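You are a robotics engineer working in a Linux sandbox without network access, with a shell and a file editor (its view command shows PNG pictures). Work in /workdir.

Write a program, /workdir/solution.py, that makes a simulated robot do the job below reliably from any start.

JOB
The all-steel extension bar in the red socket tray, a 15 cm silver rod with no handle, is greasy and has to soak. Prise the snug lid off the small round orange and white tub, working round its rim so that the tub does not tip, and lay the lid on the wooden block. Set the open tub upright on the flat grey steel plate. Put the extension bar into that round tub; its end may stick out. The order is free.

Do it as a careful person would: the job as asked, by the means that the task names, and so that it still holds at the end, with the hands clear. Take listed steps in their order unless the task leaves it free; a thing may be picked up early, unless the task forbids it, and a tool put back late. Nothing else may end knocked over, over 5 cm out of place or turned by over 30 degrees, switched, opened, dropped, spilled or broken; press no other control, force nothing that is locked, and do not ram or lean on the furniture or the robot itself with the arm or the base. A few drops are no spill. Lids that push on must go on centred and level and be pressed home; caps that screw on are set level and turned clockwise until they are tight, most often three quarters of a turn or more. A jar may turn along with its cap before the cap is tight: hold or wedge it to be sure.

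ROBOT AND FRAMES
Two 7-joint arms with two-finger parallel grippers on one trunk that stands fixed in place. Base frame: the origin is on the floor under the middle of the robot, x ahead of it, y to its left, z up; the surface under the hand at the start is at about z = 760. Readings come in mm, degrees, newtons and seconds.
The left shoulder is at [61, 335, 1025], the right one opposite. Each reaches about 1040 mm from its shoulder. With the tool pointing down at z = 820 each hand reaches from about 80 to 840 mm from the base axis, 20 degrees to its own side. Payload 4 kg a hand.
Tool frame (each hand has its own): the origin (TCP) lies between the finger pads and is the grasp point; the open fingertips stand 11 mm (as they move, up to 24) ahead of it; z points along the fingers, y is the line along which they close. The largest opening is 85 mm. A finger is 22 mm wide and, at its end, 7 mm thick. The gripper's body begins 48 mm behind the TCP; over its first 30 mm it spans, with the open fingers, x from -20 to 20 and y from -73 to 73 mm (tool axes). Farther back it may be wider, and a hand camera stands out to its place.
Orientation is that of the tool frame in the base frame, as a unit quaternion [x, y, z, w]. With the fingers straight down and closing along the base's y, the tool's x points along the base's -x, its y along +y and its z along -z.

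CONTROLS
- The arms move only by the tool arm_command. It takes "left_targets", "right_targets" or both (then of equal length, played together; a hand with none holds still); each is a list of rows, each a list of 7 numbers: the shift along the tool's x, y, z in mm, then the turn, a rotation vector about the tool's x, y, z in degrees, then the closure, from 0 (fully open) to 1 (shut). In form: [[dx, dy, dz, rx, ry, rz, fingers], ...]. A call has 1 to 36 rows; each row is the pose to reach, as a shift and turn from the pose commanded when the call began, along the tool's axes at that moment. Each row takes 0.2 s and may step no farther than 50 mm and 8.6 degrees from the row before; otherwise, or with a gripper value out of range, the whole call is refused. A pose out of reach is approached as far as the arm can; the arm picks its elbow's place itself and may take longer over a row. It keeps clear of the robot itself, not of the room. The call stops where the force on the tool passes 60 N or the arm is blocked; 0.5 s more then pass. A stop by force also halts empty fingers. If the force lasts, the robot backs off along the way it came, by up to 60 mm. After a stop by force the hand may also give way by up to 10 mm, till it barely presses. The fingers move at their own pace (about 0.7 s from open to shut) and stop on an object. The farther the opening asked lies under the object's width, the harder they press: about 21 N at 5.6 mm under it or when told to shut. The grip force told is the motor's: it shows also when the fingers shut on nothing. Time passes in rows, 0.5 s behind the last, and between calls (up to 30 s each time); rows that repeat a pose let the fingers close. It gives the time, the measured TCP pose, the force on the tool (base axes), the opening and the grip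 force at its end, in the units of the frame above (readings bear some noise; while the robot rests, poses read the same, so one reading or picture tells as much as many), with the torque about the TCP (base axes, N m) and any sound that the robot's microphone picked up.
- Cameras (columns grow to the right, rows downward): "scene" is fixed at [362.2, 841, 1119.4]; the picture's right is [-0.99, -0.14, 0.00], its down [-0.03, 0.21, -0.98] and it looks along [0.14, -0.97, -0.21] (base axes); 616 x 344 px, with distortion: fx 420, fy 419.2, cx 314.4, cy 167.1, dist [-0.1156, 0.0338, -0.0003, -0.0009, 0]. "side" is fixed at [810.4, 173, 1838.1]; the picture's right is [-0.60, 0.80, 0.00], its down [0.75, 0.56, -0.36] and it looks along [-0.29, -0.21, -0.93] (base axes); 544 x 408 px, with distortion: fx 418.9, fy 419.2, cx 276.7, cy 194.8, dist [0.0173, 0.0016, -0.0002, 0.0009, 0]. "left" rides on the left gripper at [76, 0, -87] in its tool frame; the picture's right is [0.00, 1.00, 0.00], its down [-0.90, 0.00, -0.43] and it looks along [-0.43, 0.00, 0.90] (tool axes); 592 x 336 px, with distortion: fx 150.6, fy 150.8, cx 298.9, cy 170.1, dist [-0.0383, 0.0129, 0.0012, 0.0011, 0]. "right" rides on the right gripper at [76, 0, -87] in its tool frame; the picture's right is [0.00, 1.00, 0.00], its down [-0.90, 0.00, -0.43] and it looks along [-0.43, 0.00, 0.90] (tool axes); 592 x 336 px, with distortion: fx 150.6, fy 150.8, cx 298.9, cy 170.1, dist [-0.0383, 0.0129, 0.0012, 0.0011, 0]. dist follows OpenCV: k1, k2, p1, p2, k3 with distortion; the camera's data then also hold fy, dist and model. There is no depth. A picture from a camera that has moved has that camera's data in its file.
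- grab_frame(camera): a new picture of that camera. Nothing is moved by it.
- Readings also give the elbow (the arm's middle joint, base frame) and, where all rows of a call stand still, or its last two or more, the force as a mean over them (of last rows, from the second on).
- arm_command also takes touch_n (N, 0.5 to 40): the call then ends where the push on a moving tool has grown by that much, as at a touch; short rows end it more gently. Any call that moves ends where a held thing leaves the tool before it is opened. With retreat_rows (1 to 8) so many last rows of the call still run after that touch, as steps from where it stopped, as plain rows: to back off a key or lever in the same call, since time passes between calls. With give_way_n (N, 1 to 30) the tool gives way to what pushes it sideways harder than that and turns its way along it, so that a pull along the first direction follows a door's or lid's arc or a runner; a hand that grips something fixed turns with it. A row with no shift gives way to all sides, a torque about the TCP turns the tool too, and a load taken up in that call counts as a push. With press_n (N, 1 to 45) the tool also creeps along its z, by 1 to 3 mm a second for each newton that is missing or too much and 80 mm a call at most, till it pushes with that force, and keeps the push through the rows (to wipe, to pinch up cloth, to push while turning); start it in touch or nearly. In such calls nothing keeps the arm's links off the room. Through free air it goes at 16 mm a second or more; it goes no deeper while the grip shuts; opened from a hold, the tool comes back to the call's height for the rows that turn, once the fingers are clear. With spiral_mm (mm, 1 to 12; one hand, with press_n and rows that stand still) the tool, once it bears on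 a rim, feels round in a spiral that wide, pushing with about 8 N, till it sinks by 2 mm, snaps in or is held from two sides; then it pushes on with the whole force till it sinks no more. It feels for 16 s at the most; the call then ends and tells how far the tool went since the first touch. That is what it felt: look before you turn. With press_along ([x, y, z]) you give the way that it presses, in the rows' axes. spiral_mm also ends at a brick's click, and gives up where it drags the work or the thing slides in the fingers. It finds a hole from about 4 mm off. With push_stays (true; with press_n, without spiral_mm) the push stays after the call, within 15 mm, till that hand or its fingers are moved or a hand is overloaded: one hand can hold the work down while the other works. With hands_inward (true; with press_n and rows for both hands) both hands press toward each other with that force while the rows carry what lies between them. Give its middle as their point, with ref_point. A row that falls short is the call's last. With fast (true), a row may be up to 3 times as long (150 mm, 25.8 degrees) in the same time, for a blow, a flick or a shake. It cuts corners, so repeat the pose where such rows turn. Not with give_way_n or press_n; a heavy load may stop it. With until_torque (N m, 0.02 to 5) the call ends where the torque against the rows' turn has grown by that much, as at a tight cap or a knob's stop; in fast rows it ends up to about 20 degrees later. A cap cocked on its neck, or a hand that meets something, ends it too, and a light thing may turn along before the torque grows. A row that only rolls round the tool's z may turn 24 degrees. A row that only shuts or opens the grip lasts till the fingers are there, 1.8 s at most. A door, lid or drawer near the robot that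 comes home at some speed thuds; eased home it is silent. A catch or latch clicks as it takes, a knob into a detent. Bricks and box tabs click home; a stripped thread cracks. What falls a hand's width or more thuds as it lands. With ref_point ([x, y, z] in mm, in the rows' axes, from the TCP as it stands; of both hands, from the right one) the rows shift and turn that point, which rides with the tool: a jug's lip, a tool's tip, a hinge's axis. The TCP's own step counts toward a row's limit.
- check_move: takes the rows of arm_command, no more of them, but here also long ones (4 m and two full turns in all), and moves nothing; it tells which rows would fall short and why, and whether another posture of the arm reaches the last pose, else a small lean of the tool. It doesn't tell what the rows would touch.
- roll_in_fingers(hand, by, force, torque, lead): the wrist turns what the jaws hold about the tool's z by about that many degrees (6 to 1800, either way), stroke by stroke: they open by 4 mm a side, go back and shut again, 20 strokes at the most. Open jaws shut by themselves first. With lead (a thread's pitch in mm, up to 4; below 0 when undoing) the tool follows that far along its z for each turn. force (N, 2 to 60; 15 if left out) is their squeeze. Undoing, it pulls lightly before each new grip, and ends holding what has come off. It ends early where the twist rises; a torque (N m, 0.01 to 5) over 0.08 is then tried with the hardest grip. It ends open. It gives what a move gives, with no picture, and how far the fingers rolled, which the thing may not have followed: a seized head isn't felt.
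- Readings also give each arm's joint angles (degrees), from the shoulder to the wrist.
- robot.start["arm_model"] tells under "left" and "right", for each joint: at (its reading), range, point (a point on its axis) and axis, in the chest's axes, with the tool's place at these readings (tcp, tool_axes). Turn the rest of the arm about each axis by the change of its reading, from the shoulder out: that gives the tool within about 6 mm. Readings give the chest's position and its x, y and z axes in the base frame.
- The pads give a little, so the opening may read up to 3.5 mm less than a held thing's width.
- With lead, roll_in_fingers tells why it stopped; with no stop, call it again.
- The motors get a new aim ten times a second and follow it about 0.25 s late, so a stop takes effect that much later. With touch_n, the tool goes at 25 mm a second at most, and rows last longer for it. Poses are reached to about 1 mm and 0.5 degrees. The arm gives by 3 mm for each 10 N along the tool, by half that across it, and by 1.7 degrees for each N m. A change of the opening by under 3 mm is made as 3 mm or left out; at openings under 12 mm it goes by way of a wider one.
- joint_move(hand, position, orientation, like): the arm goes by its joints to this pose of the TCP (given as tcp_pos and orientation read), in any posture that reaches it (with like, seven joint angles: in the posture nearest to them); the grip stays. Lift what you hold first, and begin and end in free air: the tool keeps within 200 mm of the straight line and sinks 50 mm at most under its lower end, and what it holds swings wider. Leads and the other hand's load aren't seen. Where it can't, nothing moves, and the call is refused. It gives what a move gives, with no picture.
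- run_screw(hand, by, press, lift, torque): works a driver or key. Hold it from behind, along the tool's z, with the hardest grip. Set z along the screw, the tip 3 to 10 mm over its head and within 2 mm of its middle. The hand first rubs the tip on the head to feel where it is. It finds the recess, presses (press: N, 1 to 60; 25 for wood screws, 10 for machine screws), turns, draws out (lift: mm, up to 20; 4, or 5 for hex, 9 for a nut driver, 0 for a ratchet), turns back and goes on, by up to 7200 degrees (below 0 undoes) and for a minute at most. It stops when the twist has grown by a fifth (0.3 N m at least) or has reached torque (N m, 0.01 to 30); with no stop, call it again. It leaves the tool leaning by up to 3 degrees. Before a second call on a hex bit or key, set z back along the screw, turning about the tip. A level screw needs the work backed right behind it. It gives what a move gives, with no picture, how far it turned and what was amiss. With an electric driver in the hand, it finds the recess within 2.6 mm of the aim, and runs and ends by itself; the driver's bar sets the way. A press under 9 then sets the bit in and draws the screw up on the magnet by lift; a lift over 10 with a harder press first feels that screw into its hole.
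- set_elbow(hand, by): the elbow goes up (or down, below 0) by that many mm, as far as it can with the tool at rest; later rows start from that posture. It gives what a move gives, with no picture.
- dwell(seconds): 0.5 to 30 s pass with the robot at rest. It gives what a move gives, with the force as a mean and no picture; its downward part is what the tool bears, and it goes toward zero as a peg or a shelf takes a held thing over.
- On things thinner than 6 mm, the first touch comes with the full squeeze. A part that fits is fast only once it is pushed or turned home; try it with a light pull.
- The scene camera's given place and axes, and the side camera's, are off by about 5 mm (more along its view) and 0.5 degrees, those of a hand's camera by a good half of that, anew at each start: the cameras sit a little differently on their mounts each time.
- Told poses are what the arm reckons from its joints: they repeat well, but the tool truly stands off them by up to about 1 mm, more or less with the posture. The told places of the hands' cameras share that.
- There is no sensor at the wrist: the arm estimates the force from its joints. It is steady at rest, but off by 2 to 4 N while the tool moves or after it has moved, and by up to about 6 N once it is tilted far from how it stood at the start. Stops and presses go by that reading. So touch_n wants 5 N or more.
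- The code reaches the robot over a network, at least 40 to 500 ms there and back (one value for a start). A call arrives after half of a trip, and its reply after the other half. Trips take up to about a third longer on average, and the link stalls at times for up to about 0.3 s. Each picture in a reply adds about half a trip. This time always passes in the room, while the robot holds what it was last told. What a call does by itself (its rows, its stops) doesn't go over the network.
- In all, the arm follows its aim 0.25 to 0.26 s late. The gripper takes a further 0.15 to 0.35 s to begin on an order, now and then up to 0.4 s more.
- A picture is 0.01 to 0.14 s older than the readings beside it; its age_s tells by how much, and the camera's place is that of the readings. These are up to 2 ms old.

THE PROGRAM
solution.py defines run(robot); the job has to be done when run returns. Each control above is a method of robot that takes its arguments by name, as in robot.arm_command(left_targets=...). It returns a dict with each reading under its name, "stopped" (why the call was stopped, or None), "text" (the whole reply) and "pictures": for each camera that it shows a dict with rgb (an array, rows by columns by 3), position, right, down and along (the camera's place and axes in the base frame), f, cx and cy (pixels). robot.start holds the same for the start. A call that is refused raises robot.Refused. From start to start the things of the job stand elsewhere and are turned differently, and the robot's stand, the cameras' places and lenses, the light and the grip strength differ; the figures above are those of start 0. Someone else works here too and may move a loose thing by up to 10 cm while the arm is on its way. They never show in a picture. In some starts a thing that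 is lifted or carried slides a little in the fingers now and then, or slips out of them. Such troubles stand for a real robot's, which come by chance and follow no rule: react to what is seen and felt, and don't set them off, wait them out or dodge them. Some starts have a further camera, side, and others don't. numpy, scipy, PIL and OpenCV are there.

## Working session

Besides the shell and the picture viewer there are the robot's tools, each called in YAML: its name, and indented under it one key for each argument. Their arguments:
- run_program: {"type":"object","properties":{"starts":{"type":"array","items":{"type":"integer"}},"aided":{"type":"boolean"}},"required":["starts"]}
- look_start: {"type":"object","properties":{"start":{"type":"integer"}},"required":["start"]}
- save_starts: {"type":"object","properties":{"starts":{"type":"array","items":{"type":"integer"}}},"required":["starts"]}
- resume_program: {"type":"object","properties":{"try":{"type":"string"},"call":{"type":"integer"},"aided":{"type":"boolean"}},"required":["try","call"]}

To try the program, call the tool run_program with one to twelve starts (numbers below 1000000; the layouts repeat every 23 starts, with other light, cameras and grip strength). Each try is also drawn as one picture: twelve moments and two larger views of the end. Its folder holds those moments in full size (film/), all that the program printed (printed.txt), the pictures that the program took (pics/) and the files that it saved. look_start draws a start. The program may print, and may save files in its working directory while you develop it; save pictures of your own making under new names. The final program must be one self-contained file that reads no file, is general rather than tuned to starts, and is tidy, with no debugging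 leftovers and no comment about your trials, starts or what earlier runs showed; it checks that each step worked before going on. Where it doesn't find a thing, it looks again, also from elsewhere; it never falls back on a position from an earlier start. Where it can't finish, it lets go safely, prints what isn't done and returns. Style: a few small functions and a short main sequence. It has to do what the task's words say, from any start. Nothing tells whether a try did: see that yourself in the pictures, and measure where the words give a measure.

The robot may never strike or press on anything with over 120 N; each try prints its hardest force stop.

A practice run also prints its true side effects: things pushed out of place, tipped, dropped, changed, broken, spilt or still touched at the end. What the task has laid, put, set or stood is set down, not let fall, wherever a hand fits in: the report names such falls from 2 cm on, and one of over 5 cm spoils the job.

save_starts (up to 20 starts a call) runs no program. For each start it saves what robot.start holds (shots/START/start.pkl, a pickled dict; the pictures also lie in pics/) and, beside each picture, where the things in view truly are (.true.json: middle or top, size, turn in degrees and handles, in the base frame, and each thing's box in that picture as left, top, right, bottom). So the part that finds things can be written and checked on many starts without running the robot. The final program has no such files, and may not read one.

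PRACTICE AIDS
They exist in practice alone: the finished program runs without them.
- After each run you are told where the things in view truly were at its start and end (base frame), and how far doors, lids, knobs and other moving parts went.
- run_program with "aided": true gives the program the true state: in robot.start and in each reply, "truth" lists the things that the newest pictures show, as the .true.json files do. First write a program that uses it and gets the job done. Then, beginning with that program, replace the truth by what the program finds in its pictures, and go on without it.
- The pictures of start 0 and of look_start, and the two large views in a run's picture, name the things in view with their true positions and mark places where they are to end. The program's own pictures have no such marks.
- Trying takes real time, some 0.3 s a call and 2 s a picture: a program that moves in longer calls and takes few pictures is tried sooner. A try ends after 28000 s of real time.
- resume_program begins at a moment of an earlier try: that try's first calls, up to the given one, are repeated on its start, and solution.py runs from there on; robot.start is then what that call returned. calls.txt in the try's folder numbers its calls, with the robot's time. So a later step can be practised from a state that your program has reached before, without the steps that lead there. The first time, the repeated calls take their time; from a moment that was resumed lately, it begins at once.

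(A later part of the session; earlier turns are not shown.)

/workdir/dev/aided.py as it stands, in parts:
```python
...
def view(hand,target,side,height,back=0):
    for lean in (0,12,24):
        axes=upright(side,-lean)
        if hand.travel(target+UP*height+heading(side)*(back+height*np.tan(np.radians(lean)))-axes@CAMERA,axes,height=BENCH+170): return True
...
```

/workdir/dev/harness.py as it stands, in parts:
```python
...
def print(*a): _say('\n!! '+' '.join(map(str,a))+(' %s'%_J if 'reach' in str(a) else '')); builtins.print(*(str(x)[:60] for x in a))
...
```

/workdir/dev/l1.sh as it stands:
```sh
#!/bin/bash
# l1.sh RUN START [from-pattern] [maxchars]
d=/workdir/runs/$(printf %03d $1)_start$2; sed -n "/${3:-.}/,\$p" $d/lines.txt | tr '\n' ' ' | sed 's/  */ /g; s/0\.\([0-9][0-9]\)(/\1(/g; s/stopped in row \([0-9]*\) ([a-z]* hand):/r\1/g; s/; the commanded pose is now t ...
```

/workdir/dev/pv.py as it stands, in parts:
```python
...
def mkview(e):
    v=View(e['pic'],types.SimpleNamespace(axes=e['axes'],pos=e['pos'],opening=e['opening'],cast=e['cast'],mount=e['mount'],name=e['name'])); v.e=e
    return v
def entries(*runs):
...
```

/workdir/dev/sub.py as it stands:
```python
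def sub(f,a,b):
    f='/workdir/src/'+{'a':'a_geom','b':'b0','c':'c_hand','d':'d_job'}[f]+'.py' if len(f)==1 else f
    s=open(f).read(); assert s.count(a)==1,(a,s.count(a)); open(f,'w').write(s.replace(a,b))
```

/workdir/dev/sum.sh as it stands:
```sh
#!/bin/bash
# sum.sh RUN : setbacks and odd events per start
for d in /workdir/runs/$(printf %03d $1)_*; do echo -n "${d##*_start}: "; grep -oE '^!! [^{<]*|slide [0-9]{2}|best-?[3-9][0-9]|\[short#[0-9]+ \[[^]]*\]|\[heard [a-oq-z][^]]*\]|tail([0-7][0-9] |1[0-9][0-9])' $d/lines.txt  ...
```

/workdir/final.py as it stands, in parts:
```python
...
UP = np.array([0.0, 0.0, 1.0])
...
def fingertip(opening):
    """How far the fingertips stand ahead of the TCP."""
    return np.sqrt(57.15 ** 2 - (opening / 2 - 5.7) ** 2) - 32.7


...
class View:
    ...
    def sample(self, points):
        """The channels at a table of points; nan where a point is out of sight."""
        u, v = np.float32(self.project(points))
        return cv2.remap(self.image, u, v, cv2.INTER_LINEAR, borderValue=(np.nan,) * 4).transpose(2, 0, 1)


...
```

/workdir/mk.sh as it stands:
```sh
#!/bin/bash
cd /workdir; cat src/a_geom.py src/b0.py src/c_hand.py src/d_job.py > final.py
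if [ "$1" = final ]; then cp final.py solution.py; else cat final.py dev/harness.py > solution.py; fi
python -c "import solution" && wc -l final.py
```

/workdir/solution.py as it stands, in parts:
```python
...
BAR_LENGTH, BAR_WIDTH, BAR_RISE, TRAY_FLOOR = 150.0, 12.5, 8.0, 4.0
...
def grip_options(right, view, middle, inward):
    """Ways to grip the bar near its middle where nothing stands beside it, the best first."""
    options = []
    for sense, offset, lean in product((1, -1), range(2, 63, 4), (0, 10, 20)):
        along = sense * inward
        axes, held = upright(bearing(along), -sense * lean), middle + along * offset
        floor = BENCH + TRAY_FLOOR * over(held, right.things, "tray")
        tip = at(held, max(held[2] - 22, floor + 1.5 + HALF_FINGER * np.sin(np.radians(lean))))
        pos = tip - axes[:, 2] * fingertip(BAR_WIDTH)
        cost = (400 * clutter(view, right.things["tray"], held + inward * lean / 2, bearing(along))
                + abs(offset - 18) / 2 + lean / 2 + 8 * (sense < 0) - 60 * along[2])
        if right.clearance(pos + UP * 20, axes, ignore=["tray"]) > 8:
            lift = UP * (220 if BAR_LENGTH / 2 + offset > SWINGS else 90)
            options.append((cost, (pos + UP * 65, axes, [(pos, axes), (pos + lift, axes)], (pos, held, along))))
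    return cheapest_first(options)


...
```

```bash
cd /workdir && cat dev/l2.py dev/t_tail.py; python dev/l2.py 2 1 - 30_5:11 30_0:7; dev/l1.sh 30 5 '<pick_bar' 900; dev/l1.sh 30 0 '<pick_bar' 900
```

```text
import sys; sys.path.insert(0,'/workdir/dev')
from common import *
# l2.py cols scale crop run:idx,idx ...
cols,scale,crop=int(sys.argv[1]),float(sys.argv[2]),sys.argv[3]; ims=[]
for a in sys.argv[4:]:
    r,_,ks=a.partition(':'); log=pickle.load(open(rundir(r)+'/log2.pkl','rb'))
    for k in ks.split(','):
      for k in ([int(k)] if k.lstrip('-').isdigit() else [i for i,e in enumerate(log) if k in e['tag']]):
        e=log[k]; im=e['pic']['rgb']
        if crop!='-': c=list(map(int,crop.split(','))); im=im[c[1]:c[3],c[0]:c[2]]
        ims.append(label(cv2.resize(im,None,fx=scale,fy=scale,interpolation=cv2.INTER_CUBIC if scale>1 else cv2.INTER_AREA),f"{r}.{k} {e['tag'][-24:]}"))
montage(ims,cols,'/workdir/v/a.png')
from pv import *
import warnings
out=[]
for n,e in entries(28,29,30,31,32,33,34):
    if e['tag'].endswith('pick_bar') and 3<e['opening']<20 and e['pos'][2]<815:
        v=mkview(e); ax=e['axes']; al=ax[:,0]*[1,1,0]; al/=np.linalg.norm(al)
        t=e['T'].get('extension bar')
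        if t and t['centre'][2]>780: continue
        held=e['pos']+ax[:,2]*fingertip(12.5); held[2]=772
        reach=np.arange(12,150,2); _,red,_,steel=v.sample(held+np.array([reach,-reach])[...,None]*al)
        h,tl=(reach[np.argmax(np.cumsum(np.nan_to_num(s,nan=.01)))] for s in(steel[0]-.4,.3-red[1]))
        tr=75+(held-t['centre'])@al if t else np.nan
        out.append((n,150-h,tl+5,tr))
print(len(out)); A=np.array([o[1:] for o in out]); ok=np.isfinite(A[:,2])
print('head err',np.percentile((A[:,0]-A[:,2])[ok],[0,10,50,90,100]).round(),'tail err',np.percentile((A[:,1]-A[:,2])[ok],[0,10,50,90,100]).round())
print(' | '.join('%s %d %d %.0f'%o for o in out if abs(o[1]-o[2])>9 or not 85<o[1]<102))
<pick_bar #11 23s> bar5:77(6,0) bar6:86(6,0) {bar 821,-347,773 t0} !! the bar was missed bar7:88(3,-4) bar8:89(5,-4) <pick_bar #27 44s> bar9:88(7,-2) bar10:75(-4,-2) {bar 823,-345,773 t4} overhang 63 {bar 823,-346,841 t4} overhang 63 op 17.9 [2, 78, 28, 2, -13, 85, -44] {bar 822,-346,861 t4} {bar 826,-343,773 t0} calls 61 checks 14 
<pick_bar #11 23s> bar5:76(5,0) bar6:86(6,-1) {bar 753,-223,773 t4} overhang 21 {bar 754,-223,844 t4} overhang 73 op 10.7 [11, 64, 8, 32, -7, 83, 128] {bar 523,-128,925 t4} {bar 524,-133,801 t23} [heard thud] calls 44 checks 10 
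```

View /workdir/v/a.png

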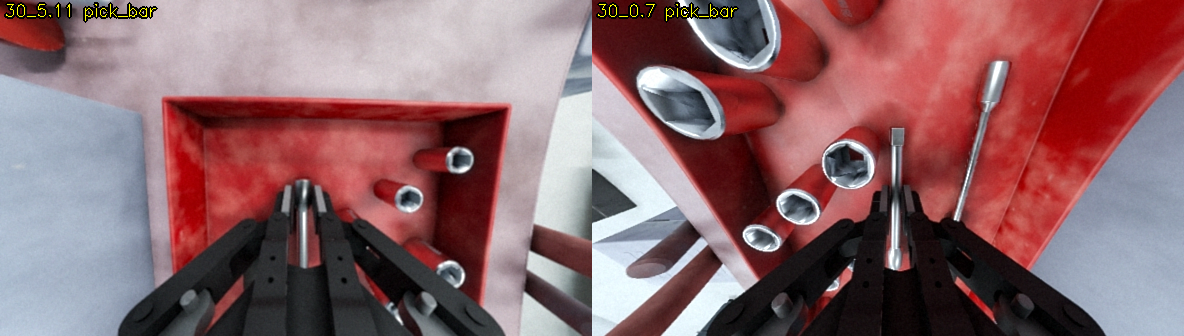

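```bash
cd /workdir && cat dev/sub.py; cat > dev/t_tail.py <<'EOF'
from pv import *
import warnings
warnings.simplefilter('ignore')
out=[]
for n,e in entries(28,29,30,31,32,33,34):
    if e['tag'].endswith('pick_bar') and 3<e['opening']<20 and e['pos'][2]<815:
        v=mkview(e); ax=e['axes']; al=ax[:,0]*[1,1,0]; al/=np.linalg.norm(al)
        t=e['T'].get('extension bar')
        if t and t['centre'][2]>780: continue
        held=e['pos']+ax[:,2]*fingertip(12.5); held[2]=772
        reach=np.arange(12,150,2)
        ahead,behind=(v.sample(held+sense*reach[:,None]*al+np.array([-3,0,3])[:,None,None]*np.cross(UP,al)) for sense in(1,-1))
        h,tl=(reach[np.argmax(np.cumsum(np.nan_to_num(np.fmax.reduce(s),nan=.01)))] for s in(ahead[3]-.4,.3-behind[1]))
        tr=75+(held-t['centre'])@al if t else np.nan
        out.append((n,150-h,tl+5,tr))
print(len(out)); A=np.array([o[1:] for o in out]); ok=np.isfinite(A[:,2])
print('head err',np.percentile((A[:,0]-A[:,2])[ok],[0,10,50,90,100]).round(),'tail err',np.percentile((A[:,1]-A[:,2])[ok],[0,10,50,90,100]).round())
print(' | '.join('%s %d %d %.0f'%o for o in out if o[2]<150 or not 85<o[1]<102))
EOF
cd dev && python t_tail.py
```

```text
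def sub(f,a,b):
    f='/workdir/src/'+{'a':'a_geom','b':'b0','c':'c_hand','d':'d_job'}[f]+'.py' if len(f)==1 else f
    s=open(f).read(); assert s.count(a)==1,(a,s.count(a)); open(f,'w').write(s.replace(a,b))
97
head err [-4.  0.  2.  4. 10.] tail err [11. 30. 62. 65. 87.]
28_51.35 138 153 142 | 29_34.30 136 153 133 | 29_34.37 118 153 116 | 29_50.42 92 121 90 | 29_74.40 110 153 108 | 30_5.11 138 153 134 | 31_21.35 136 153 nan | 32_0.36 138 153 135 | 32_13.35 104 153 104 | 32_16.29 130 153 125 | 32_6.36 76 153 66 | 34_106.31 70 17 nan | 34_115.30 138 153 nan | 34_126.37 136 153 nan
```

```bash
cd /workdir && python - <<'EOF'
import sys; sys.path.insert(0,'dev')
from sub import sub
sub('d','''    reach = np.arange(12, BAR_LENGTH, 2)
    _, red, _, steel = view.sample(held + np.array([reach, -reach])[..., None] * along)
    head, tail = (reach[np.argmax(np.cumsum(np.nan_to_num(sign, nan=0.01)))] for sign in (steel[0] - 0.4, 0.3 - red[1]))
''','''    reach, band = np.arange(12, BAR_LENGTH, 2), held + np.outer((-3, 0, 3), np.cross(UP, along))[:, None]
    (*_, steel), (_, red, *_) = (view.sample(band + np.outer(reach * sense, along)) for sense in (1, -1))
    head, tail = (reach[np.argmax(np.cumsum(np.nan_to_num(np.fmax.reduce(sign), nan=0.01)))]
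                  for sign in (steel - 0.4, 0.3 - red))
''')
EOF
awk 'length>120' src/*.py; ./mk.sh; sed -i 's/abs(offset - 18) \/ 2/abs(offset - 62) * 3/' solution.py; grep -n "offset - 62" solution.py; ls runs | tail -3
```

```text
913 final.py
812:                + abs(offset - 62) * 3 + lean / 2 + 8 * (sense < 0) - 60 * along[2])
034_start124
034_start125
034_start126
```

run_program:
  starts: [14,20,21,106,3,9]
  aided: true

```text
start 14: the program ran to its end; ended at 281 s after 152 calls; force stops 0; side effects: none; picture: runs/035_start14/film.png
truly, at the start (base frame, mm): lid middle [644.0, 213.0, 848.0], turned 92.0 degrees; oak bench block middle [788.0, 324.0, 790.0], turned -177.0 degrees; hand cleaner tub middle [644.0, 213.0, 805.0], turned 92.0 degrees; surface plate middle [435.0, -83.0, 777.0], turned -34.0 degrees; extension bar middle [785.0, -262.0, 773.0], turned 135.0 degrees
truly, at the end (base frame, mm): lid middle [789.0, 321.0, 825.0], turned 135.0 degrees; oak bench block middle [788.0, 324.0, 790.0], turned -177.0 degrees; hand cleaner tub middle [435.0, -85.0, 839.0], turned 93.0 degrees; surface plate middle [435.0, -83.0, 777.0], turned -34.0 degrees; extension bar middle [423.0, -63.0, 862.0], turned 119.0 degrees
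Done.

start 20: the program ran to its end; ended at 321 s after 200 calls; force stops 0; side effects: none; picture: runs/035_start20/film.png
truly, at the start (base frame, mm): lid middle [513.0, 77.0, 848.0], turned 166.0 degrees; oak bench block middle [763.0, 375.0, 790.0], turned -48.0 degrees; hand cleaner tub middle [513.0, 77.0, 805.0], turned 166.0 degrees; surface plate middle [321.0, -48.0, 777.0], turned -47.0 degrees; extension bar middle [749.0, -297.0, 773.0], turned 135.0 degrees; drive socket middle [627.0, -207.0, 786.0], turned 45.0 degrees; drive socket middle [623.0, -254.0, 786.0], turned 45.0 degrees; drive socket middle [619.0, -301.0, 786.0], turned 45.0 degrees
truly, at the end (base frame, mm): lid middle [763.0, 378.0, 825.0], turned -144.0 degrees; oak bench block middle [763.0, 375.0, 790.0], turned -48.0 degrees; hand cleaner tub middle [321.0, -51.0, 839.0], turned 175.0 degrees; surface plate middle [321.0, -48.0, 777.0], turned -47.0 degrees; extension bar middle [318.0, -42.0, 856.0], turned -64.0 degrees
Setback: the left hand was stopped (stopped in row 8 (left hand): the
Setback: the tub has moved
Setback: the left hand was stopped (stopped in row 4 (left hand): the
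Done.

start 21: the program ran to its end; ended at 271 s after 151 calls; force stops 0; side effects: none; picture: runs/035_start21/film.png
truly, at the start (base frame, mm): lid middle [523.0, 179.0, 848.0], turned -113.0 degrees; oak bench block middle [663.0, 319.0, 790.0], turned -39.0 degrees; hand cleaner tub middle [523.0, 179.0, 805.0], turned -113.0 degrees; surface plate middle [451.0, -14.0, 777.0], turned 90.0 degrees; extension bar middle [785.0, -191.0, 773.0], turned 135.0 degrees; drive socket middle [658.0, -148.0, 786.0], turned 45.0 degrees; drive socket middle [663.0, -101.0, 786.0], turned 45.0 degrees; drive socket middle [654.0, -195.0, 786.0], turned 45.0 degrees; drive socket middle [726.0, -165.0, 785.0], turned 45.0 degrees; drive socket middle [722.0, -212.0, 785.0], turned 45.0 degrees; drive socket middle [718.0, -258.0, 784.0], turned 45.0 degrees
truly, at the end (base frame, mm): lid middle [661.0, 323.0, 825.0], turned -93.0 degrees; oak bench block middle [663.0, 319.0, 790.0], turned -39.0 degrees; hand cleaner tub middle [454.0, -14.0, 839.0], turned -112.0 degrees; surface plate middle [451.0, -14.0, 777.0], turned 90.0 degrees; extension bar middle [443.0, 6.0, 862.0], turned 118.0 degrees
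Done.

start 106: the program ran to its end; ended at 308 s after 175 calls; force stops 0; side effects: none; picture: runs/035_start106/film.png
truly, at the start (base frame, mm): lid middle [644.0, 213.0, 848.0], turned 92.0 degrees; oak bench block middle [788.0, 324.0, 790.0], turned -177.0 degrees; hand cleaner tub middle [644.0, 213.0, 805.0], turned 92.0 degrees; surface plate middle [435.0, -83.0, 777.0], turned -34.0 degrees; extension bar middle [785.0, -262.0, 773.0], turned 135.0 degrees
truly, at the end (base frame, mm): lid middle [786.0, 326.0, 825.0], turned 136.0 degrees; oak bench block middle [788.0, 324.0, 790.0], turned -177.0 degrees; hand cleaner tub middle [433.0, -85.0, 839.0], turned 95.0 degrees; surface plate middle [435.0, -83.0, 777.0], turned -34.0 degrees; extension bar middle [422.0, -66.0, 861.0], turned 117.0 degrees
Done.

start 3: the program ran to its end; ended at 313 s after 144 calls; force stops 0; side effects: none; picture: runs/035_start3/film.png
truly, at the start (base frame, mm): lid middle [610.0, 249.0, 848.0], turned -146.0 degrees; oak bench block middle [704.0, 399.0, 790.0], turned 52.0 degrees; hand cleaner tub middle [610.0, 249.0, 805.0], turned -146.0 degrees; surface plate middle [335.0, -6.0, 777.0], turned -11.0 degrees; extension bar middle [749.0, -226.0, 773.0], turned 135.0 degrees; drive socket middle [627.0, -137.0, 786.0], turned 45.0 degrees; drive socket middle [623.0, -183.0, 786.0], turned 45.0 degrees; drive socket middle [619.0, -230.0, 786.0], turned 45.0 degrees; drive socket middle [691.0, -200.0, 785.0], turned 45.0 degrees; drive socket middle [687.0, -247.0, 785.0], turned 45.0 degrees
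truly, at the end (base frame, mm): lid middle [704.0, 399.0, 825.0], turned -36.0 degrees; oak bench block middle [704.0, 399.0, 790.0], turned 52.0 degrees; hand cleaner tub middle [336.0, -7.0, 839.0], turned -147.0 degrees; surface plate middle [335.0, -6.0, 777.0], turned -11.0 degrees; extension bar middle [329.0, 2.0, 856.0], turned -58.0 degrees
Done.

start 9: the program ran to its end; ended at 269 s after 154 calls; force stops 0; side effects: none; picture: runs/035_start9/film.png
truly, at the start (base frame, mm): lid middle [545.0, 200.0, 848.0], turned 155.0 degrees; oak bench block middle [692.0, 302.0, 790.0], turned -24.0 degrees; hand cleaner tub middle [545.0, 200.0, 805.0], turned 155.0 degrees; surface plate middle [344.0, 1.0, 777.0], turned -173.0 degrees; extension bar middle [749.0, -226.0, 773.0], turned 135.0 degrees; drive socket middle [627.0, -137.0, 786.0], turned 45.0 degrees; drive socket middle [623.0, -183.0, 786.0], turned 45.0 degrees; drive socket middle [619.0, -230.0, 786.0], turned 45.0 degrees; drive socket middle [691.0, -200.0, 785.0], turned 45.0 degrees; drive socket middle [687.0, -247.0, 785.0], turned 45.0 degrees
truly, at the end (base frame, mm): lid middle [691.0, 303.0, 825.0], turned 176.0 degrees; oak bench block middle [692.0, 302.0, 790.0], turned -24.0 degrees; hand cleaner tub middle [343.0, 4.0, 839.0], turned 155.0 degrees; surface plate middle [344.0, 1.0, 777.0], turned -173.0 degrees; extension bar middle [338.0, 16.0, 856.0], turned -64.0 degrees
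Done.
```

```bash
cd /workdir && dev/sum.sh 35; for s in 14 21 106; do dev/l1.sh 35 $s '<pick_bar' 900; done
```

```text
106: best-62|tail104|Done. calls 175 checks 34|
14: best-61|tail110|Done. calls 152 checks 32|
20: left r8 slip|the tub has moved |left r4 slip|best-62|tail138|Done. calls 200 checks 44|
21: best-62|tail110|Done. calls 151 checks 31|
3: best-62|tail138|Done. calls 144 checks 30|
9: best-62|tail138|Done. calls 154 checks 32|
<pick_bar #125 233s> bar27:61(4,-1) bar28:78(2,-1) fix z772 s0 err[-3 -1 -1] opts96 best-61 tail110 {bar 785,-261,843 t1} op 10.9 [5, 69, -13, 21, 12, 89, 125] <dip_bar #138 253s> {bar 511,-162,980 t2} tub30:94(0,-1^34) {bar 428,-70,978 t59} {bar 427,-70,866 t59} [stop#144 r25 the force on the tool change] {bar 423,-63,862 t53} <bar_to_tub #146 271s> tub31:92(1,-1^34) !! Done. calls 152 checks 32 
<pick_bar #124 228s> bar27:64(-24,-4) bar28:79(1,-1) fix z772 s0 err[-1 0 -1] opts96 best-62 tail110 {bar 784,-191,843 t0} op 11.2 [12, 76, -8, 6, 7, 97, 122] <dip_bar #137 246s> {bar 528,-91,980 t1} tub30:94(-2,0^34) {bar 443,0,976 t59} {bar 444,0,867 t56} [stop#143 r25 the force on the tool change] {bar 443,6,862 t52} <bar_to_tub #145 262s> tub31:92(-2,0^34) !! Done. calls 151 checks 31 
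<pick_bar #148 265s> bar29:63(1,0) bar30:78(0,0) fix z772 s0 err[ 0 0 -1] opts96 best-62 tail104 {bar 785,-263,844 t2} op 10.6 [4, 70, -17, 19, 16, 90, 124] <dip_bar #161 284s> {bar 506,-162,969 t2} tub32:94(-2,0^34) {bar 423,-72,972 t57} {bar 423,-72,865 t56} [stop#167 r24 the force on the tool change] {bar 422,-66,861 t51} <bar_to_tub #169 300s> tub33:92(-2,-1^34) !! Done. calls 175 checks 34 
```

View /workdir/runs/035_start14/film.png

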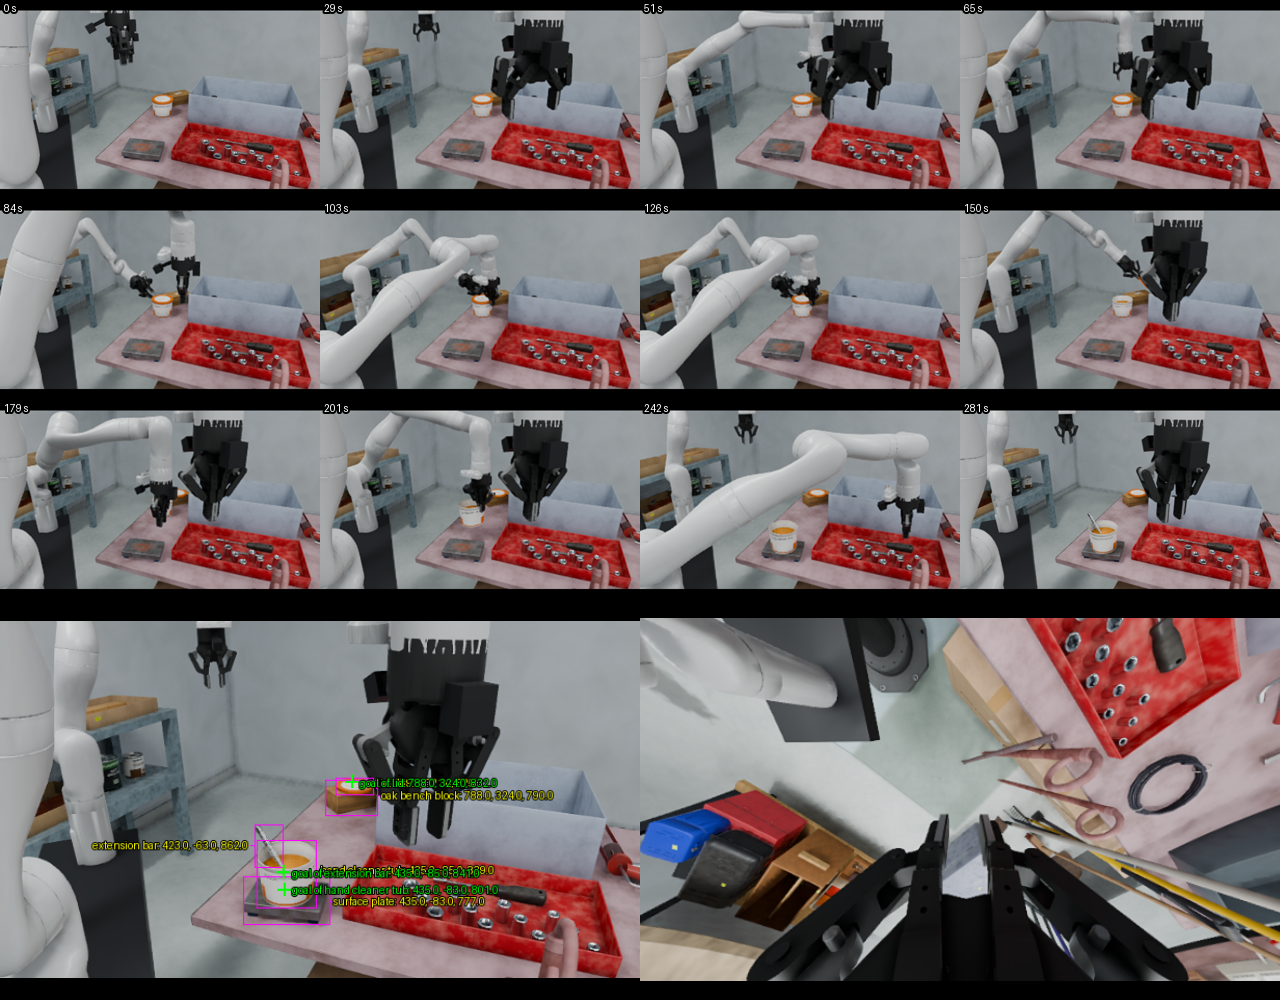

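```bash
cd /workdir && ./mk.sh && cp -r src src_bak_035
```

```text
913 final.py
```

run_program:
  starts: [127,128,129,130,131,132,133,134,135,136,137,138]

```text
start 127: the program ran to its end; ended at 340 s after 195 calls; force stops 0; side effects: none; picture: runs/036_start127/film.png
truly, at the start (base frame, mm): lid middle [486.0, 100.0, 848.0], turned -39.0 degrees; oak bench block middle [665.0, 241.0, 790.0], turned -11.0 degrees; hand cleaner tub middle [486.0, 100.0, 805.0], turned -39.0 degrees; surface plate middle [376.0, -48.0, 777.0], turned 110.0 degrees; extension bar middle [785.0, -262.0, 773.0], turned 135.0 degrees
truly, at the end (base frame, mm): lid middle [664.0, 244.0, 825.0], turned -1.0 degrees; oak bench block middle [665.0, 241.0, 790.0], turned -11.0 degrees; hand cleaner tub middle [378.0, -51.0, 839.0], turned -37.0 degrees; surface plate middle [376.0, -48.0, 777.0], turned 110.0 degrees; extension bar middle [363.0, -28.0, 863.0], turned 118.0 degrees
Setback: the right hand was stopped (stopped in row 6 (right hand): t
Setback: the right hand was stopped (stopped in row 8 (right hand): t
Done.

start 128: the program ran to its end; ended at 310 s after 148 calls; force stops 0; side effects: none; picture: runs/036_start128/film.png
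truly, at the start (base frame, mm): lid middle [501.0, 117.0, 848.0], turned 166.0 degrees; oak bench block middle [641.0, 250.0, 790.0], turned 8.0 degrees; hand cleaner tub middle [501.0, 117.0, 805.0], turned 166.0 degrees; surface plate middle [419.0, -18.0, 777.0], turned -33.0 degrees; extension bar middle [750.0, -226.0, 773.0], turned 135.0 degrees; drive socket middle [623.0, -183.0, 786.0], turned 45.0 degrees; drive socket middle [619.0, -230.0, 786.0], turned 45.0 degrees; drive socket middle [627.0, -136.0, 786.0], turned 45.0 degrees; drive socket middle [691.0, -200.0, 785.0], turned 45.0 degrees; drive socket middle [687.0, -247.0, 785.0], turned 45.0 degrees; drive socket middle [682.0, -293.0, 784.0], turned 45.0 degrees
truly, at the end (base frame, mm): lid middle [638.0, 252.0, 825.0], turned -143.0 degrees; oak bench block middle [641.0, 250.0, 790.0], turned 8.0 degrees; hand cleaner tub middle [419.0, -22.0, 839.0], turned 167.0 degrees; surface plate middle [419.0, -18.0, 777.0], turned -33.0 degrees; extension bar middle [406.0, -3.0, 861.0], turned 120.0 degrees
Done.

start 129: the program ran to its end; ended at 874 s after 546 calls; force stops 0; side effects: grey tote was pushed out of place; rake was pushed out of place; broom was pushed out of place; window pole was pushed out of place; hoe was pushed out of place; ring stake was pushed out of place; picture: runs/036_start129/film.png
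truly, at the start (base frame, mm): lid middle [643.0, 214.0, 848.0], turned 92.0 degrees; oak bench block middle [788.0, 325.0, 790.0], turned -177.0 degrees; hand cleaner tub middle [643.0, 214.0, 805.0], turned 92.0 degrees; surface plate middle [435.0, -83.0, 777.0], turned -34.0 degrees; extension bar middle [785.0, -262.0, 773.0], turned 135.0 degrees; drive socket middle [663.0, -172.0, 786.0], turned 45.0 degrees; drive socket middle [658.0, -218.0, 786.0], turned 45.0 degrees; drive socket middle [654.0, -265.0, 786.0], turned 45.0 degrees; drive socket middle [726.0, -235.0, 785.0], turned 45.0 degrees; drive socket middle [722.0, -282.0, 785.0], turned 45.0 degrees; drive socket middle [718.0, -329.0, 784.0], turned 45.0 degrees
truly, at the end (base frame, mm): lid middle [788.0, 323.0, 825.0], turned 134.0 degrees; oak bench block middle [788.0, 325.0, 790.0], turned -177.0 degrees; hand cleaner tub middle [435.0, -87.0, 839.0], turned 91.0 degrees; surface plate middle [435.0, -83.0, 777.0], turned -34.0 degrees; extension bar middle [416.0, -59.0, 873.0], turned -56.0 degrees
Setback: the fingers met something
Setback: the bar is not to be found
Setback: the bar is not to be found
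Setback: the bar is not to be found
Setback: the bar is not to be found
Setback: the bar is not to be found
Setback: the bar is not to be found
Not done: put the bar into the tub

start 130: the program ran to its end; ended at 250 s after 148 calls; force stops 0; side effects: none; picture: runs/036_start130/film.png
truly, at the start (base frame, mm): lid middle [521.0, 98.0, 848.0], turned -124.0 degrees; oak bench block middle [691.0, 392.0, 790.0], turned -36.0 degrees; hand cleaner tub middle [521.0, 98.0, 805.0], turned -124.0 degrees; surface plate middle [385.0, -54.0, 777.0], turned 78.0 degrees; extension bar middle [749.0, -226.0, 773.0], turned 135.0 degrees; drive socket middle [627.0, -137.0, 786.0], turned 45.0 degrees
truly, at the end (base frame, mm): lid middle [687.0, 394.0, 825.0], turned -73.0 degrees; oak bench block middle [691.0, 392.0, 790.0], turned -36.0 degrees; hand cleaner tub middle [384.0, -54.0, 839.0], turned -125.0 degrees; surface plate middle [385.0, -54.0, 777.0], turned 78.0 degrees; extension bar middle [373.0, -33.0, 862.0], turned 120.0 degrees
Done.

start 131: the program ran to its end; ended at 554 s after 342 calls; force stops 0; side effects: filler tub tipped; filler tub was dropped, not set down; picture: runs/036_start131/film.png
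truly, at the start (base frame, mm): lid middle [584.0, 202.0, 848.0], turned -164.0 degrees; oak bench block middle [791.0, 453.0, 790.0], turned -34.0 degrees; hand cleaner tub middle [584.0, 202.0, 805.0], turned -164.0 degrees; surface plate middle [409.0, 36.0, 777.0], turned -14.0 degrees; extension bar middle [785.0, -191.0, 773.0], turned 135.0 degrees; drive socket middle [663.0, -101.0, 786.0], turned 45.0 degrees; drive socket middle [658.0, -148.0, 786.0], turned 45.0 degrees; drive socket middle [654.0, -195.0, 786.0], turned 45.0 degrees
truly, at the end (base frame, mm): lid middle [791.0, 453.0, 825.0], turned -111.0 degrees; oak bench block middle [791.0, 453.0, 790.0], turned -34.0 degrees; hand cleaner tub middle [-369.0, 337.0, 52.0], turned -127.0 degrees; surface plate middle [409.0, 36.0, 777.0], turned -14.0 degrees; extension bar middle [785.0, -191.0, 773.0], turned 135.0 degrees
Setback: the left hand was stopped (stopped in row 4 (left hand): the
Setback: the left hand was stopped (stopped in row 6 (left hand): the
Setback: the left hand cannot reach a place to look from
Setback: the tub is not to be found
Setback: the tub is not to be found
Setback: the tub is not to be found
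Setback: the left hand cannot reach a place to look from
Setback: the tub is not to be found
Not done: set the tub on the plate, put the bar into the tub

start 132: the program ran to its end; ended at 361 s after 180 calls; force stops 0; side effects: none; picture: runs/036_start132/film.png
truly, at the start (base frame, mm): lid middle [537.0, 151.0, 848.0], turned -40.0 degrees; oak bench block middle [757.0, 407.0, 790.0], turned -90.0 degrees; hand cleaner tub middle [537.0, 151.0, 805.0], turned -40.0 degrees; surface plate middle [358.0, -18.0, 777.0], turned 123.0 degrees; extension bar middle [749.0, -226.0, 773.0], turned 135.0 degrees
truly, at the end (base frame, mm): lid middle [758.0, 406.0, 825.0], turned -4.0 degrees; oak bench block middle [757.0, 407.0, 790.0], turned -90.0 degrees; hand cleaner tub middle [357.0, -17.0, 839.0], turned -35.0 degrees; surface plate middle [359.0, -18.0, 777.0], turned 123.0 degrees; extension bar middle [346.0, 4.0, 862.0], turned 119.0 degrees
Setback: the left hand was stopped (stopped in row 5 (left hand): the
Setback: the tub has moved
Done.

start 133: the program ran to its end; ended at 454 s after 308 calls; force stops 0; side effects: none; picture: runs/036_start133/film.png
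truly, at the start (base frame, mm): lid middle [316.0, -9.0, 848.0], turned 147.0 degrees; oak bench block middle [406.0, 289.0, 790.0], turned -25.0 degrees; hand cleaner tub middle [316.0, -9.0, 805.0], turned 147.0 degrees; surface plate middle [404.0, -296.0, 777.0], turned 88.0 degrees; extension bar middle [790.0, -130.0, 773.0], turned 180.0 degrees; castor wheel middle [610.0, 220.0, 816.0], turned 89.0 degrees; drive socket middle [640.0, -153.0, 786.0], turned 90.0 degrees; grey tub middle [760.0, 220.0, 840.0], turned 90.0 degrees; drive socket middle [670.0, -189.0, 786.0], turned 90.0 degrees; pipe elbow middle [760.0, 220.0, 789.0], turned 91.0 degrees
truly, at the end (base frame, mm): lid middle [406.0, 292.0, 825.0], turned -174.0 degrees; oak bench block middle [406.0, 289.0, 790.0], turned -25.0 degrees; hand cleaner tub middle [407.0, -296.0, 839.0], turned 145.0 degrees; surface plate middle [404.0, -296.0, 777.0], turned 88.0 degrees; extension bar middle [416.0, -306.0, 856.0], turned 122.0 degrees
Setback: the bar was missed
Setback: the fingers met something
Setback: the bar did not go down into the tub
Setback: the fingers met something
Setback: the fingers met something
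Setback: the fingers met something
Setback: the bar did not go down into the tub
Not done: put the bar into the tub

start 134: the program ran to its end; ended at 278 s after 151 calls; force stops 0; side effects: none; picture: runs/036_start134/film.png
truly, at the start (base frame, mm): lid middle [436.0, 140.0, 848.0], turned -56.0 degrees; oak bench block middle [672.0, 365.0, 790.0], turned -29.0 degrees; hand cleaner tub middle [436.0, 140.0, 805.0], turned -56.0 degrees; surface plate middle [289.0, -23.0, 777.0], turned -3.0 degrees; extension bar middle [714.0, -262.0, 773.0], turned 135.0 degrees; drive socket middle [592.0, -172.0, 786.0], turned 45.0 degrees; drive socket middle [588.0, -219.0, 786.0], turned 45.0 degrees; drive socket middle [583.0, -265.0, 786.0], turned 45.0 degrees; drive socket middle [655.0, -236.0, 785.0], turned 45.0 degrees; drive socket middle [651.0, -282.0, 785.0], turned 45.0 degrees; drive socket middle [647.0, -329.0, 784.0], turned 45.0 degrees
truly, at the end (base frame, mm): lid middle [670.0, 368.0, 825.0], turned -6.0 degrees; oak bench block middle [672.0, 365.0, 790.0], turned -29.0 degrees; hand cleaner tub middle [289.0, -25.0, 839.0], turned -56.0 degrees; surface plate middle [289.0, -23.0, 777.0], turned -3.0 degrees; extension bar middle [273.0, -5.0, 862.0], turned 121.0 degrees
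Done.

start 135: the program ran to its end; ended at 271 s after 149 calls; force stops 0; side effects: none; picture: runs/036_start135/film.png
truly, at the start (base frame, mm): lid middle [513.0, 77.0, 848.0], turned 166.0 degrees; oak bench block middle [763.0, 375.0, 790.0], turned -48.0 degrees; hand cleaner tub middle [513.0, 77.0, 805.0], turned 166.0 degrees; surface plate middle [321.0, -48.0, 777.0], turned -47.0 degrees; extension bar middle [749.0, -297.0, 773.0], turned 135.0 degrees
truly, at the end (base frame, mm): lid middle [761.0, 377.0, 825.0], turned -146.0 degrees; oak bench block middle [763.0, 375.0, 790.0], turned -48.0 degrees; hand cleaner tub middle [316.0, -46.0, 839.0], turned 166.0 degrees; surface plate middle [321.0, -48.0, 777.0], turned -47.0 degrees; extension bar middle [302.0, -26.0, 862.0], turned 120.0 degrees
Done.

start 136: the program ran to its end; ended at 327 s after 200 calls; force stops 0; side effects: none; picture: runs/036_start136/film.png
truly, at the start (base frame, mm): lid middle [523.0, 179.0, 848.0], turned -113.0 degrees; oak bench block middle [663.0, 319.0, 790.0], turned -39.0 degrees; hand cleaner tub middle [523.0, 179.0, 805.0], turned -113.0 degrees; surface plate middle [451.0, -14.0, 777.0], turned 90.0 degrees; extension bar middle [785.0, -191.0, 773.0], turned 135.0 degrees
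truly, at the end (base frame, mm): lid middle [664.0, 317.0, 825.0], turned -92.0 degrees; oak bench block middle [663.0, 319.0, 790.0], turned -39.0 degrees; hand cleaner tub middle [453.0, -16.0, 839.0], turned -108.0 degrees; surface plate middle [451.0, -14.0, 777.0], turned 90.0 degrees; extension bar middle [442.0, 7.0, 862.0], turned 119.0 degrees
Setback: the left hand was stopped (stopped in row 5 (left hand): the
Setback: the left hand was stopped (stopped in row 5 (left hand): the
Setback: the tub has moved
Done.

start 137: the program ran to its end; ended at 248 s after 150 calls; force stops 0; side effects: none; picture: runs/036_start137/film.png
truly, at the start (base frame, mm): lid middle [546.0, 202.0, 848.0], turned -46.0 degrees; oak bench block middle [817.0, 313.0, 790.0], turned 149.0 degrees; hand cleaner tub middle [546.0, 202.0, 805.0], turned -46.0 degrees; surface plate middle [352.0, -78.0, 777.0], turned -14.0 degrees; extension bar middle [750.0, -297.0, 773.0], turned 135.0 degrees; drive socket middle [627.0, -207.0, 786.0], turned 45.0 degrees; drive socket middle [623.0, -254.0, 786.0], turned 45.0 degrees; drive socket middle [619.0, -301.0, 786.0], turned 45.0 degrees; drive socket middle [691.0, -271.0, 785.0], turned 45.0 degrees; drive socket middle [687.0, -317.0, 785.0], turned 45.0 degrees; drive socket middle [682.0, -364.0, 784.0], turned 45.0 degrees
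truly, at the end (base frame, mm): lid middle [816.0, 312.0, 825.0], turned 6.0 degrees; oak bench block middle [817.0, 313.0, 790.0], turned 149.0 degrees; hand cleaner tub middle [352.0, -79.0, 839.0], turned -43.0 degrees; surface plate middle [352.0, -78.0, 777.0], turned -14.0 degrees; extension bar middle [337.0, -61.0, 862.0], turned 120.0 degrees
Done.

start 138: the program ran to its end; ended at 249 s after 153 calls; force stops 0; side effects: none; picture: runs/036_start138/film.png
truly, at the start (base frame, mm): lid middle [497.0, 120.0, 848.0], turned -132.0 degrees; oak bench block middle [675.0, 235.0, 790.0], turned 32.0 degrees; hand cleaner tub middle [497.0, 120.0, 805.0], turned -132.0 degrees; surface plate middle [360.0, -59.0, 777.0], turned -104.0 degrees; extension bar middle [750.0, -226.0, 773.0], turned 135.0 degrees
truly, at the end (base frame, mm): lid middle [674.0, 233.0, 825.0], turned -39.0 degrees; oak bench block middle [675.0, 235.0, 790.0], turned 32.0 degrees; hand cleaner tub middle [361.0, -61.0, 839.0], turned -130.0 degrees; surface plate middle [360.0, -59.0, 777.0], turned -104.0 degrees; extension bar middle [351.0, -43.0, 860.0], turned 119.0 degrees
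Done.
```

```bash
cd /workdir && dev/sum.sh 36; dev/l1.sh 36 129 '<pick_bar' 2200; echo; dev/l1.sh 36 131 '<tub_to_plate' 1800; echo; dev/l1.sh 36 133 '<bar_to_tub' 3500
```

```text
127: right r6 slip|right r8 slip|Done. calls 195 checks 41|
128: Done. calls 148 checks 30|
129: [short#135 [2. 2. 8.]|the fingers met something [short#136 [-1. -2. -9.] time_s: 227.3 left_|best-62|tail136|the bar is not to be found |the bar is not to be found |[heard thud, thud]|the bar is not to be found |the bar is not to be found |the bar is not to be found |the bar is not to be found |Not done: put the bar into the tub calls 546 checks 157|
130: Done. calls 148 checks 31|
131: left r4 slip|left r6 slip|the left hand cannot reach a place to look from |the tub is not to be found |the tub is not to be found |the tub is not to be found |the left hand cannot reach a place to look from |the tub is not to be found |Not done: set the tub on the plate, put the bar into the tub calls 342|
132: left r5 slip|the tub has moved |Done. calls 180 checks 39|
133: tail134|the bar was missed |best-54|the fingers met something |best-53|tail134|the bar did not go down into the tub |best-41|the fingers met something |best-41|the fingers met something |best-42|the fingers met something |best-41|tail132|the bar did not go down into the tub |best-42|tail74 |Not done: put the bar into the tub calls 308 checks 79|
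134: Done. calls 151 checks 31|
135: Done. calls 149 checks 31|
136: left r5 slip|left r5 slip|the tub has moved |Done. calls 200 checks 44|
137: Done. calls 150 checks 31|
138: [short#87 [ -1.  -1. -12.]|Done. calls 153 checks 31|
<pick_bar #125 211s> bar27:62(@762,-265) bar28:76(@788,-264) fix z772 s0 opts96 best18 [short#135 [2. 2. 8.] time_s: 225.5 left_tcp_pos: [429.4, 500.4, 1139.8] left_orientation: [0.708, -0.706, 0.001, -0.002] ] !! Setback: the fingers met something [short#136 [-1. -2. -9.] time_s: 227.3 left_tcp_pos: [429.7, 500.3, 1139.7] left_orientation: [0.708, -0.706, 0.0, -0.001] le] <bar_to_tub #136 227s> tub29:79(@433,-86^34) bar31:84(@847,-293) bar32:85(@840,-292) <pick_bar #146 240s> bar33:85(@845,-291) bar34:84(@845,-294) fix z772 s0 opts96 best-62 tail136 op 11.3 [13, 61, 1, 41, 16, 67, 118] <dip_bar #159 258s> tub36:90(@434,-86^34) [stop#166 r23 the force on the tool change] <bar_to_tub #168 276s> tub37:80(@433,-86^34) bar39:48(@863,-244) bar40:49(@839,-246) bar41:49(@860,-247) bar43:43(@872,-266) bar43:44(@378,-47) bar44:55(@513,-66) bar45:52(@480,-141) bar46:66(@509,-275) bar48:58(@831,-229) bar48:38(@391,-27) bar49:51(@862,-250) bar50:49(@861,-247) bar51:49(@861,-247) bar53:37(@860,-256) bar53:37(@542,-115) bar54:48(@861,-247) bar55:50(@861,-248) bar56:48(@861,-248) !! Setback: the bar is not to be found <bar_to_tub #226 353s> tub57:80(@433,-86^34) bar59:55(@553,-365) bar60:47(@619,-467) bar61:43(@668,-481) bar63:45(@870,-264) bar63:41(@373,-67) bar64:47(@867,-245) bar65:49(@861,-247) bar66:49(@861,-248) bar68:60(@830,-230) bar68:38(@385,-35) bar69:50(@862,-249) bar70:49(@861,-247) bar71:49(@861,-248) bar73:37(@861,-257) bar73:37(@458,-114) bar74:52(@845,-242) bar75:56(@767,-154) bar76:54(@835,-239) !! Setback: the bar is not to be found <bar_to_tub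 #286 446s> tub77:79(@433,-86^34) bar79:55(@555,-368) bar80:51(@646,-487) bar81:65(@713,-578) [heard thud, thud] bar83:46(@868,-262) bar83:40(@372,-66) bar84:47(@857,-252) bar85:49(@861,-247) bar86:48(@861,-247) bar88:61(@830,-229) bar88:38(@392,-25) bar89:49(@862,-249) bar90:49(@861,-248) bar91:48(@861,-248) bar93:38(@861,-258) bar93:37(@540,-118) bar94:49(@838,-247) bar95:49(@861,-247) bar96:49(@861,-247) !! Setback: the bar is not to be found <bar_to_tub #349 539s> tub97:80(@432,-86^34) bar99:52(@696,-620) bar100:55(@672,-652) bar101:54(@651,-670) bar103:46(@870,-264) bar103:40(@374,-65) bar104:48(@865,-246) bar105:

<tub_to_plate #85 152s> tub17:95(@583,201^0) plate18:79(@408,33) <grip_wall #91 158s> tub19:93(@585,201^0) tub20:77(@585,200^0) op 5.3 [16, 35, 6, 93, -4, 52, 111] <set_tub #102 177s> [stop#104 r4 the held thing left the tool; ] !! Setback: the left hand was stopped (r4 the held thing left the tool) <tub_to_plate #106 181s> tub21:95(@580,202^0) tub22:94(@579,202^0) plate23:77(@409,33) <grip_wall #115 189s> tub24:92(@581,201^0) tub25:76(@581,200^0) op 5.3 [15, 34, 6, 94, -4, 50, 112] <set_tub #123 200s> plate26:77(@408,33) [stop#128 r6 the held thing left the tool; ] !! Setback: the left hand was stopped (r6 the held thing left the tool) [heard thud, thud] <tub_to_plate #129 206s> tub27:34(@533,-42^34) tub29:42(@712,426^0) tub30:42(@827,425^0) tub32:50(@719,412^0) tub33:43(@827,424^0) tub35:43(@722,-524^34) !! Setback: the left hand cannot reach a place to look from {'left': [-23, 12, 2, 74, 0, 92, 115], 'right': [-19, 16, -28, 69, 10, 76, 172]} <tub_to_plate #160 260s> tub36:35(@534,-42^34) tub38:42(@713,425^0) tub39:42(@827,425^0) tub41:49(@719,412^0) tub42:43(@828,424^0) tub44:35(@514,-297^0) tub45:28(@558,-333^0) !! Setback: the tub is not to be found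 <tub_to_plate #197 316s> tub46:33(@533,-41^34) tub48:42(@712,426^0) tub49:42(@827,425^0) tub51:50(@719,412^0) tub52:42(@828,423^0) tub54:35(@512,-298^0) tub55:28(@559,-333^0) !! Setback: the tub is not to be found <tub_to_plate #234 372s> tub56:33(@532,-42^34) tub58:42(@712,426^0) tub59:42(@828,424^0) tub61:50(@720,412^0) tub62:42(@827,424^0) tub64:32(@551,-335^34) tub65:28(@497,-226^0) !! Setback: the tub is not to be found <tub_to_plate #269 425s> tub66:34(@533,-42^34) tub68:42(@712,426^0) tub69:42(@828,424^0) tub71:49(@719,412^0) tub72:43(@827,424^0) tub74:43(@723,-523^34) !! Setback: the left hand cannot reach a pla

<bar_to_tub #109 183s> tub24:95(@406,-297^34) bar26:82(@792,-130) <pick_bar #118 197s> bar27:65(@796,-129) bar28:76(@794,-130) fix z772 s0 opts96 best17 tail134 !! Setback: the bar was missed <bar_to_tub #131 214s> tub30:95(@406,-297^34) bar32:87(@859,-110) bar33:87(@858,-110) <pick_bar #141 226s> bar34:81(@863,-108) bar35:87(@859,-111) fix z772 s0 opts96 best-54 [stop#152 r8 the force on the tool changed] !! Setback: the fingers met something <bar_to_tub #153 245s> tub36:95(@406,-297^34) bar38:88(@859,-110) <pick_bar #160 252s> bar39:82(@861,-109) bar40:87(@859,-110) fix z772 s0 opts96 best-53 tail134 op 9.9 [-3, 74, -76, 48, 79, 74, 147] <dip_bar #174 271s> tub42:94(@405,-298^34) [stop#181 r4 the force on the tool changed] !! Setback: the bar did not go down into the tub <bar_to_tub #186 294s> tub43:95(@406,-297^34) bar45:88(@862,-113) <pick_bar #193 301s> bar46:81(@864,-111) bar47:86(@866,-111) fix z772 s0 opts96 best-41 [stop#204 r8 the force on the tool changed] !! Setback: the fingers met something <bar_to_tub #205 317s> tub48:95(@406,-297^34) bar50:88(@862,-113) <pick_bar #212 324s> bar51:80(@865,-110) bar52:85(@866,-112) fix z772 s0 opts96 best-41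 [stop#223 r8 the force on the tool changed] !! Setback: the fingers met something <bar_to_tub #224 338s> tub53:95(@406,-297^34) bar55:88(@862,-112) <pick_bar #231 346s> bar56:81(@864,-111) bar57:86(@866,-111) fix z772 s0 opts96 best-42 [stop#242 r8 the force on the tool changed] !! Setback: the fingers met something <bar_to_tub #243 360s> tub58:95(@406,-297^34) bar60:88(@863,-112) <pick_bar #250 367s> bar61:81(@865,-110) bar62:86(@866,-112) fix z772 s0 opts96 best-41 tail132 op 11.1 [0, 67, -54, 47, 58, 64, 152] <dip_bar #264 384s> tub64:94(@406,-298^34) [stop#271 r5 the force on the tool changed] !! Setback: the bar did not go down into the tub <bar_to_tub #276 407s> tub65:95(@406,-297^34) bar67:88(@863,-112) <pick_bar #283 414s> bar68:81(@866,-110) bar69:86(@867,-111) fix z772 s0 opts96 best-42 tail74 op 11.1 [1, 65, -45, 47, 49, 61, 156] <dip_bar #297 431s> tub71:95(@406,-297^34) [stop#303 r25 the force on the tool change] !! Not done: put the bar into the tub calls 308 checks 79 
```

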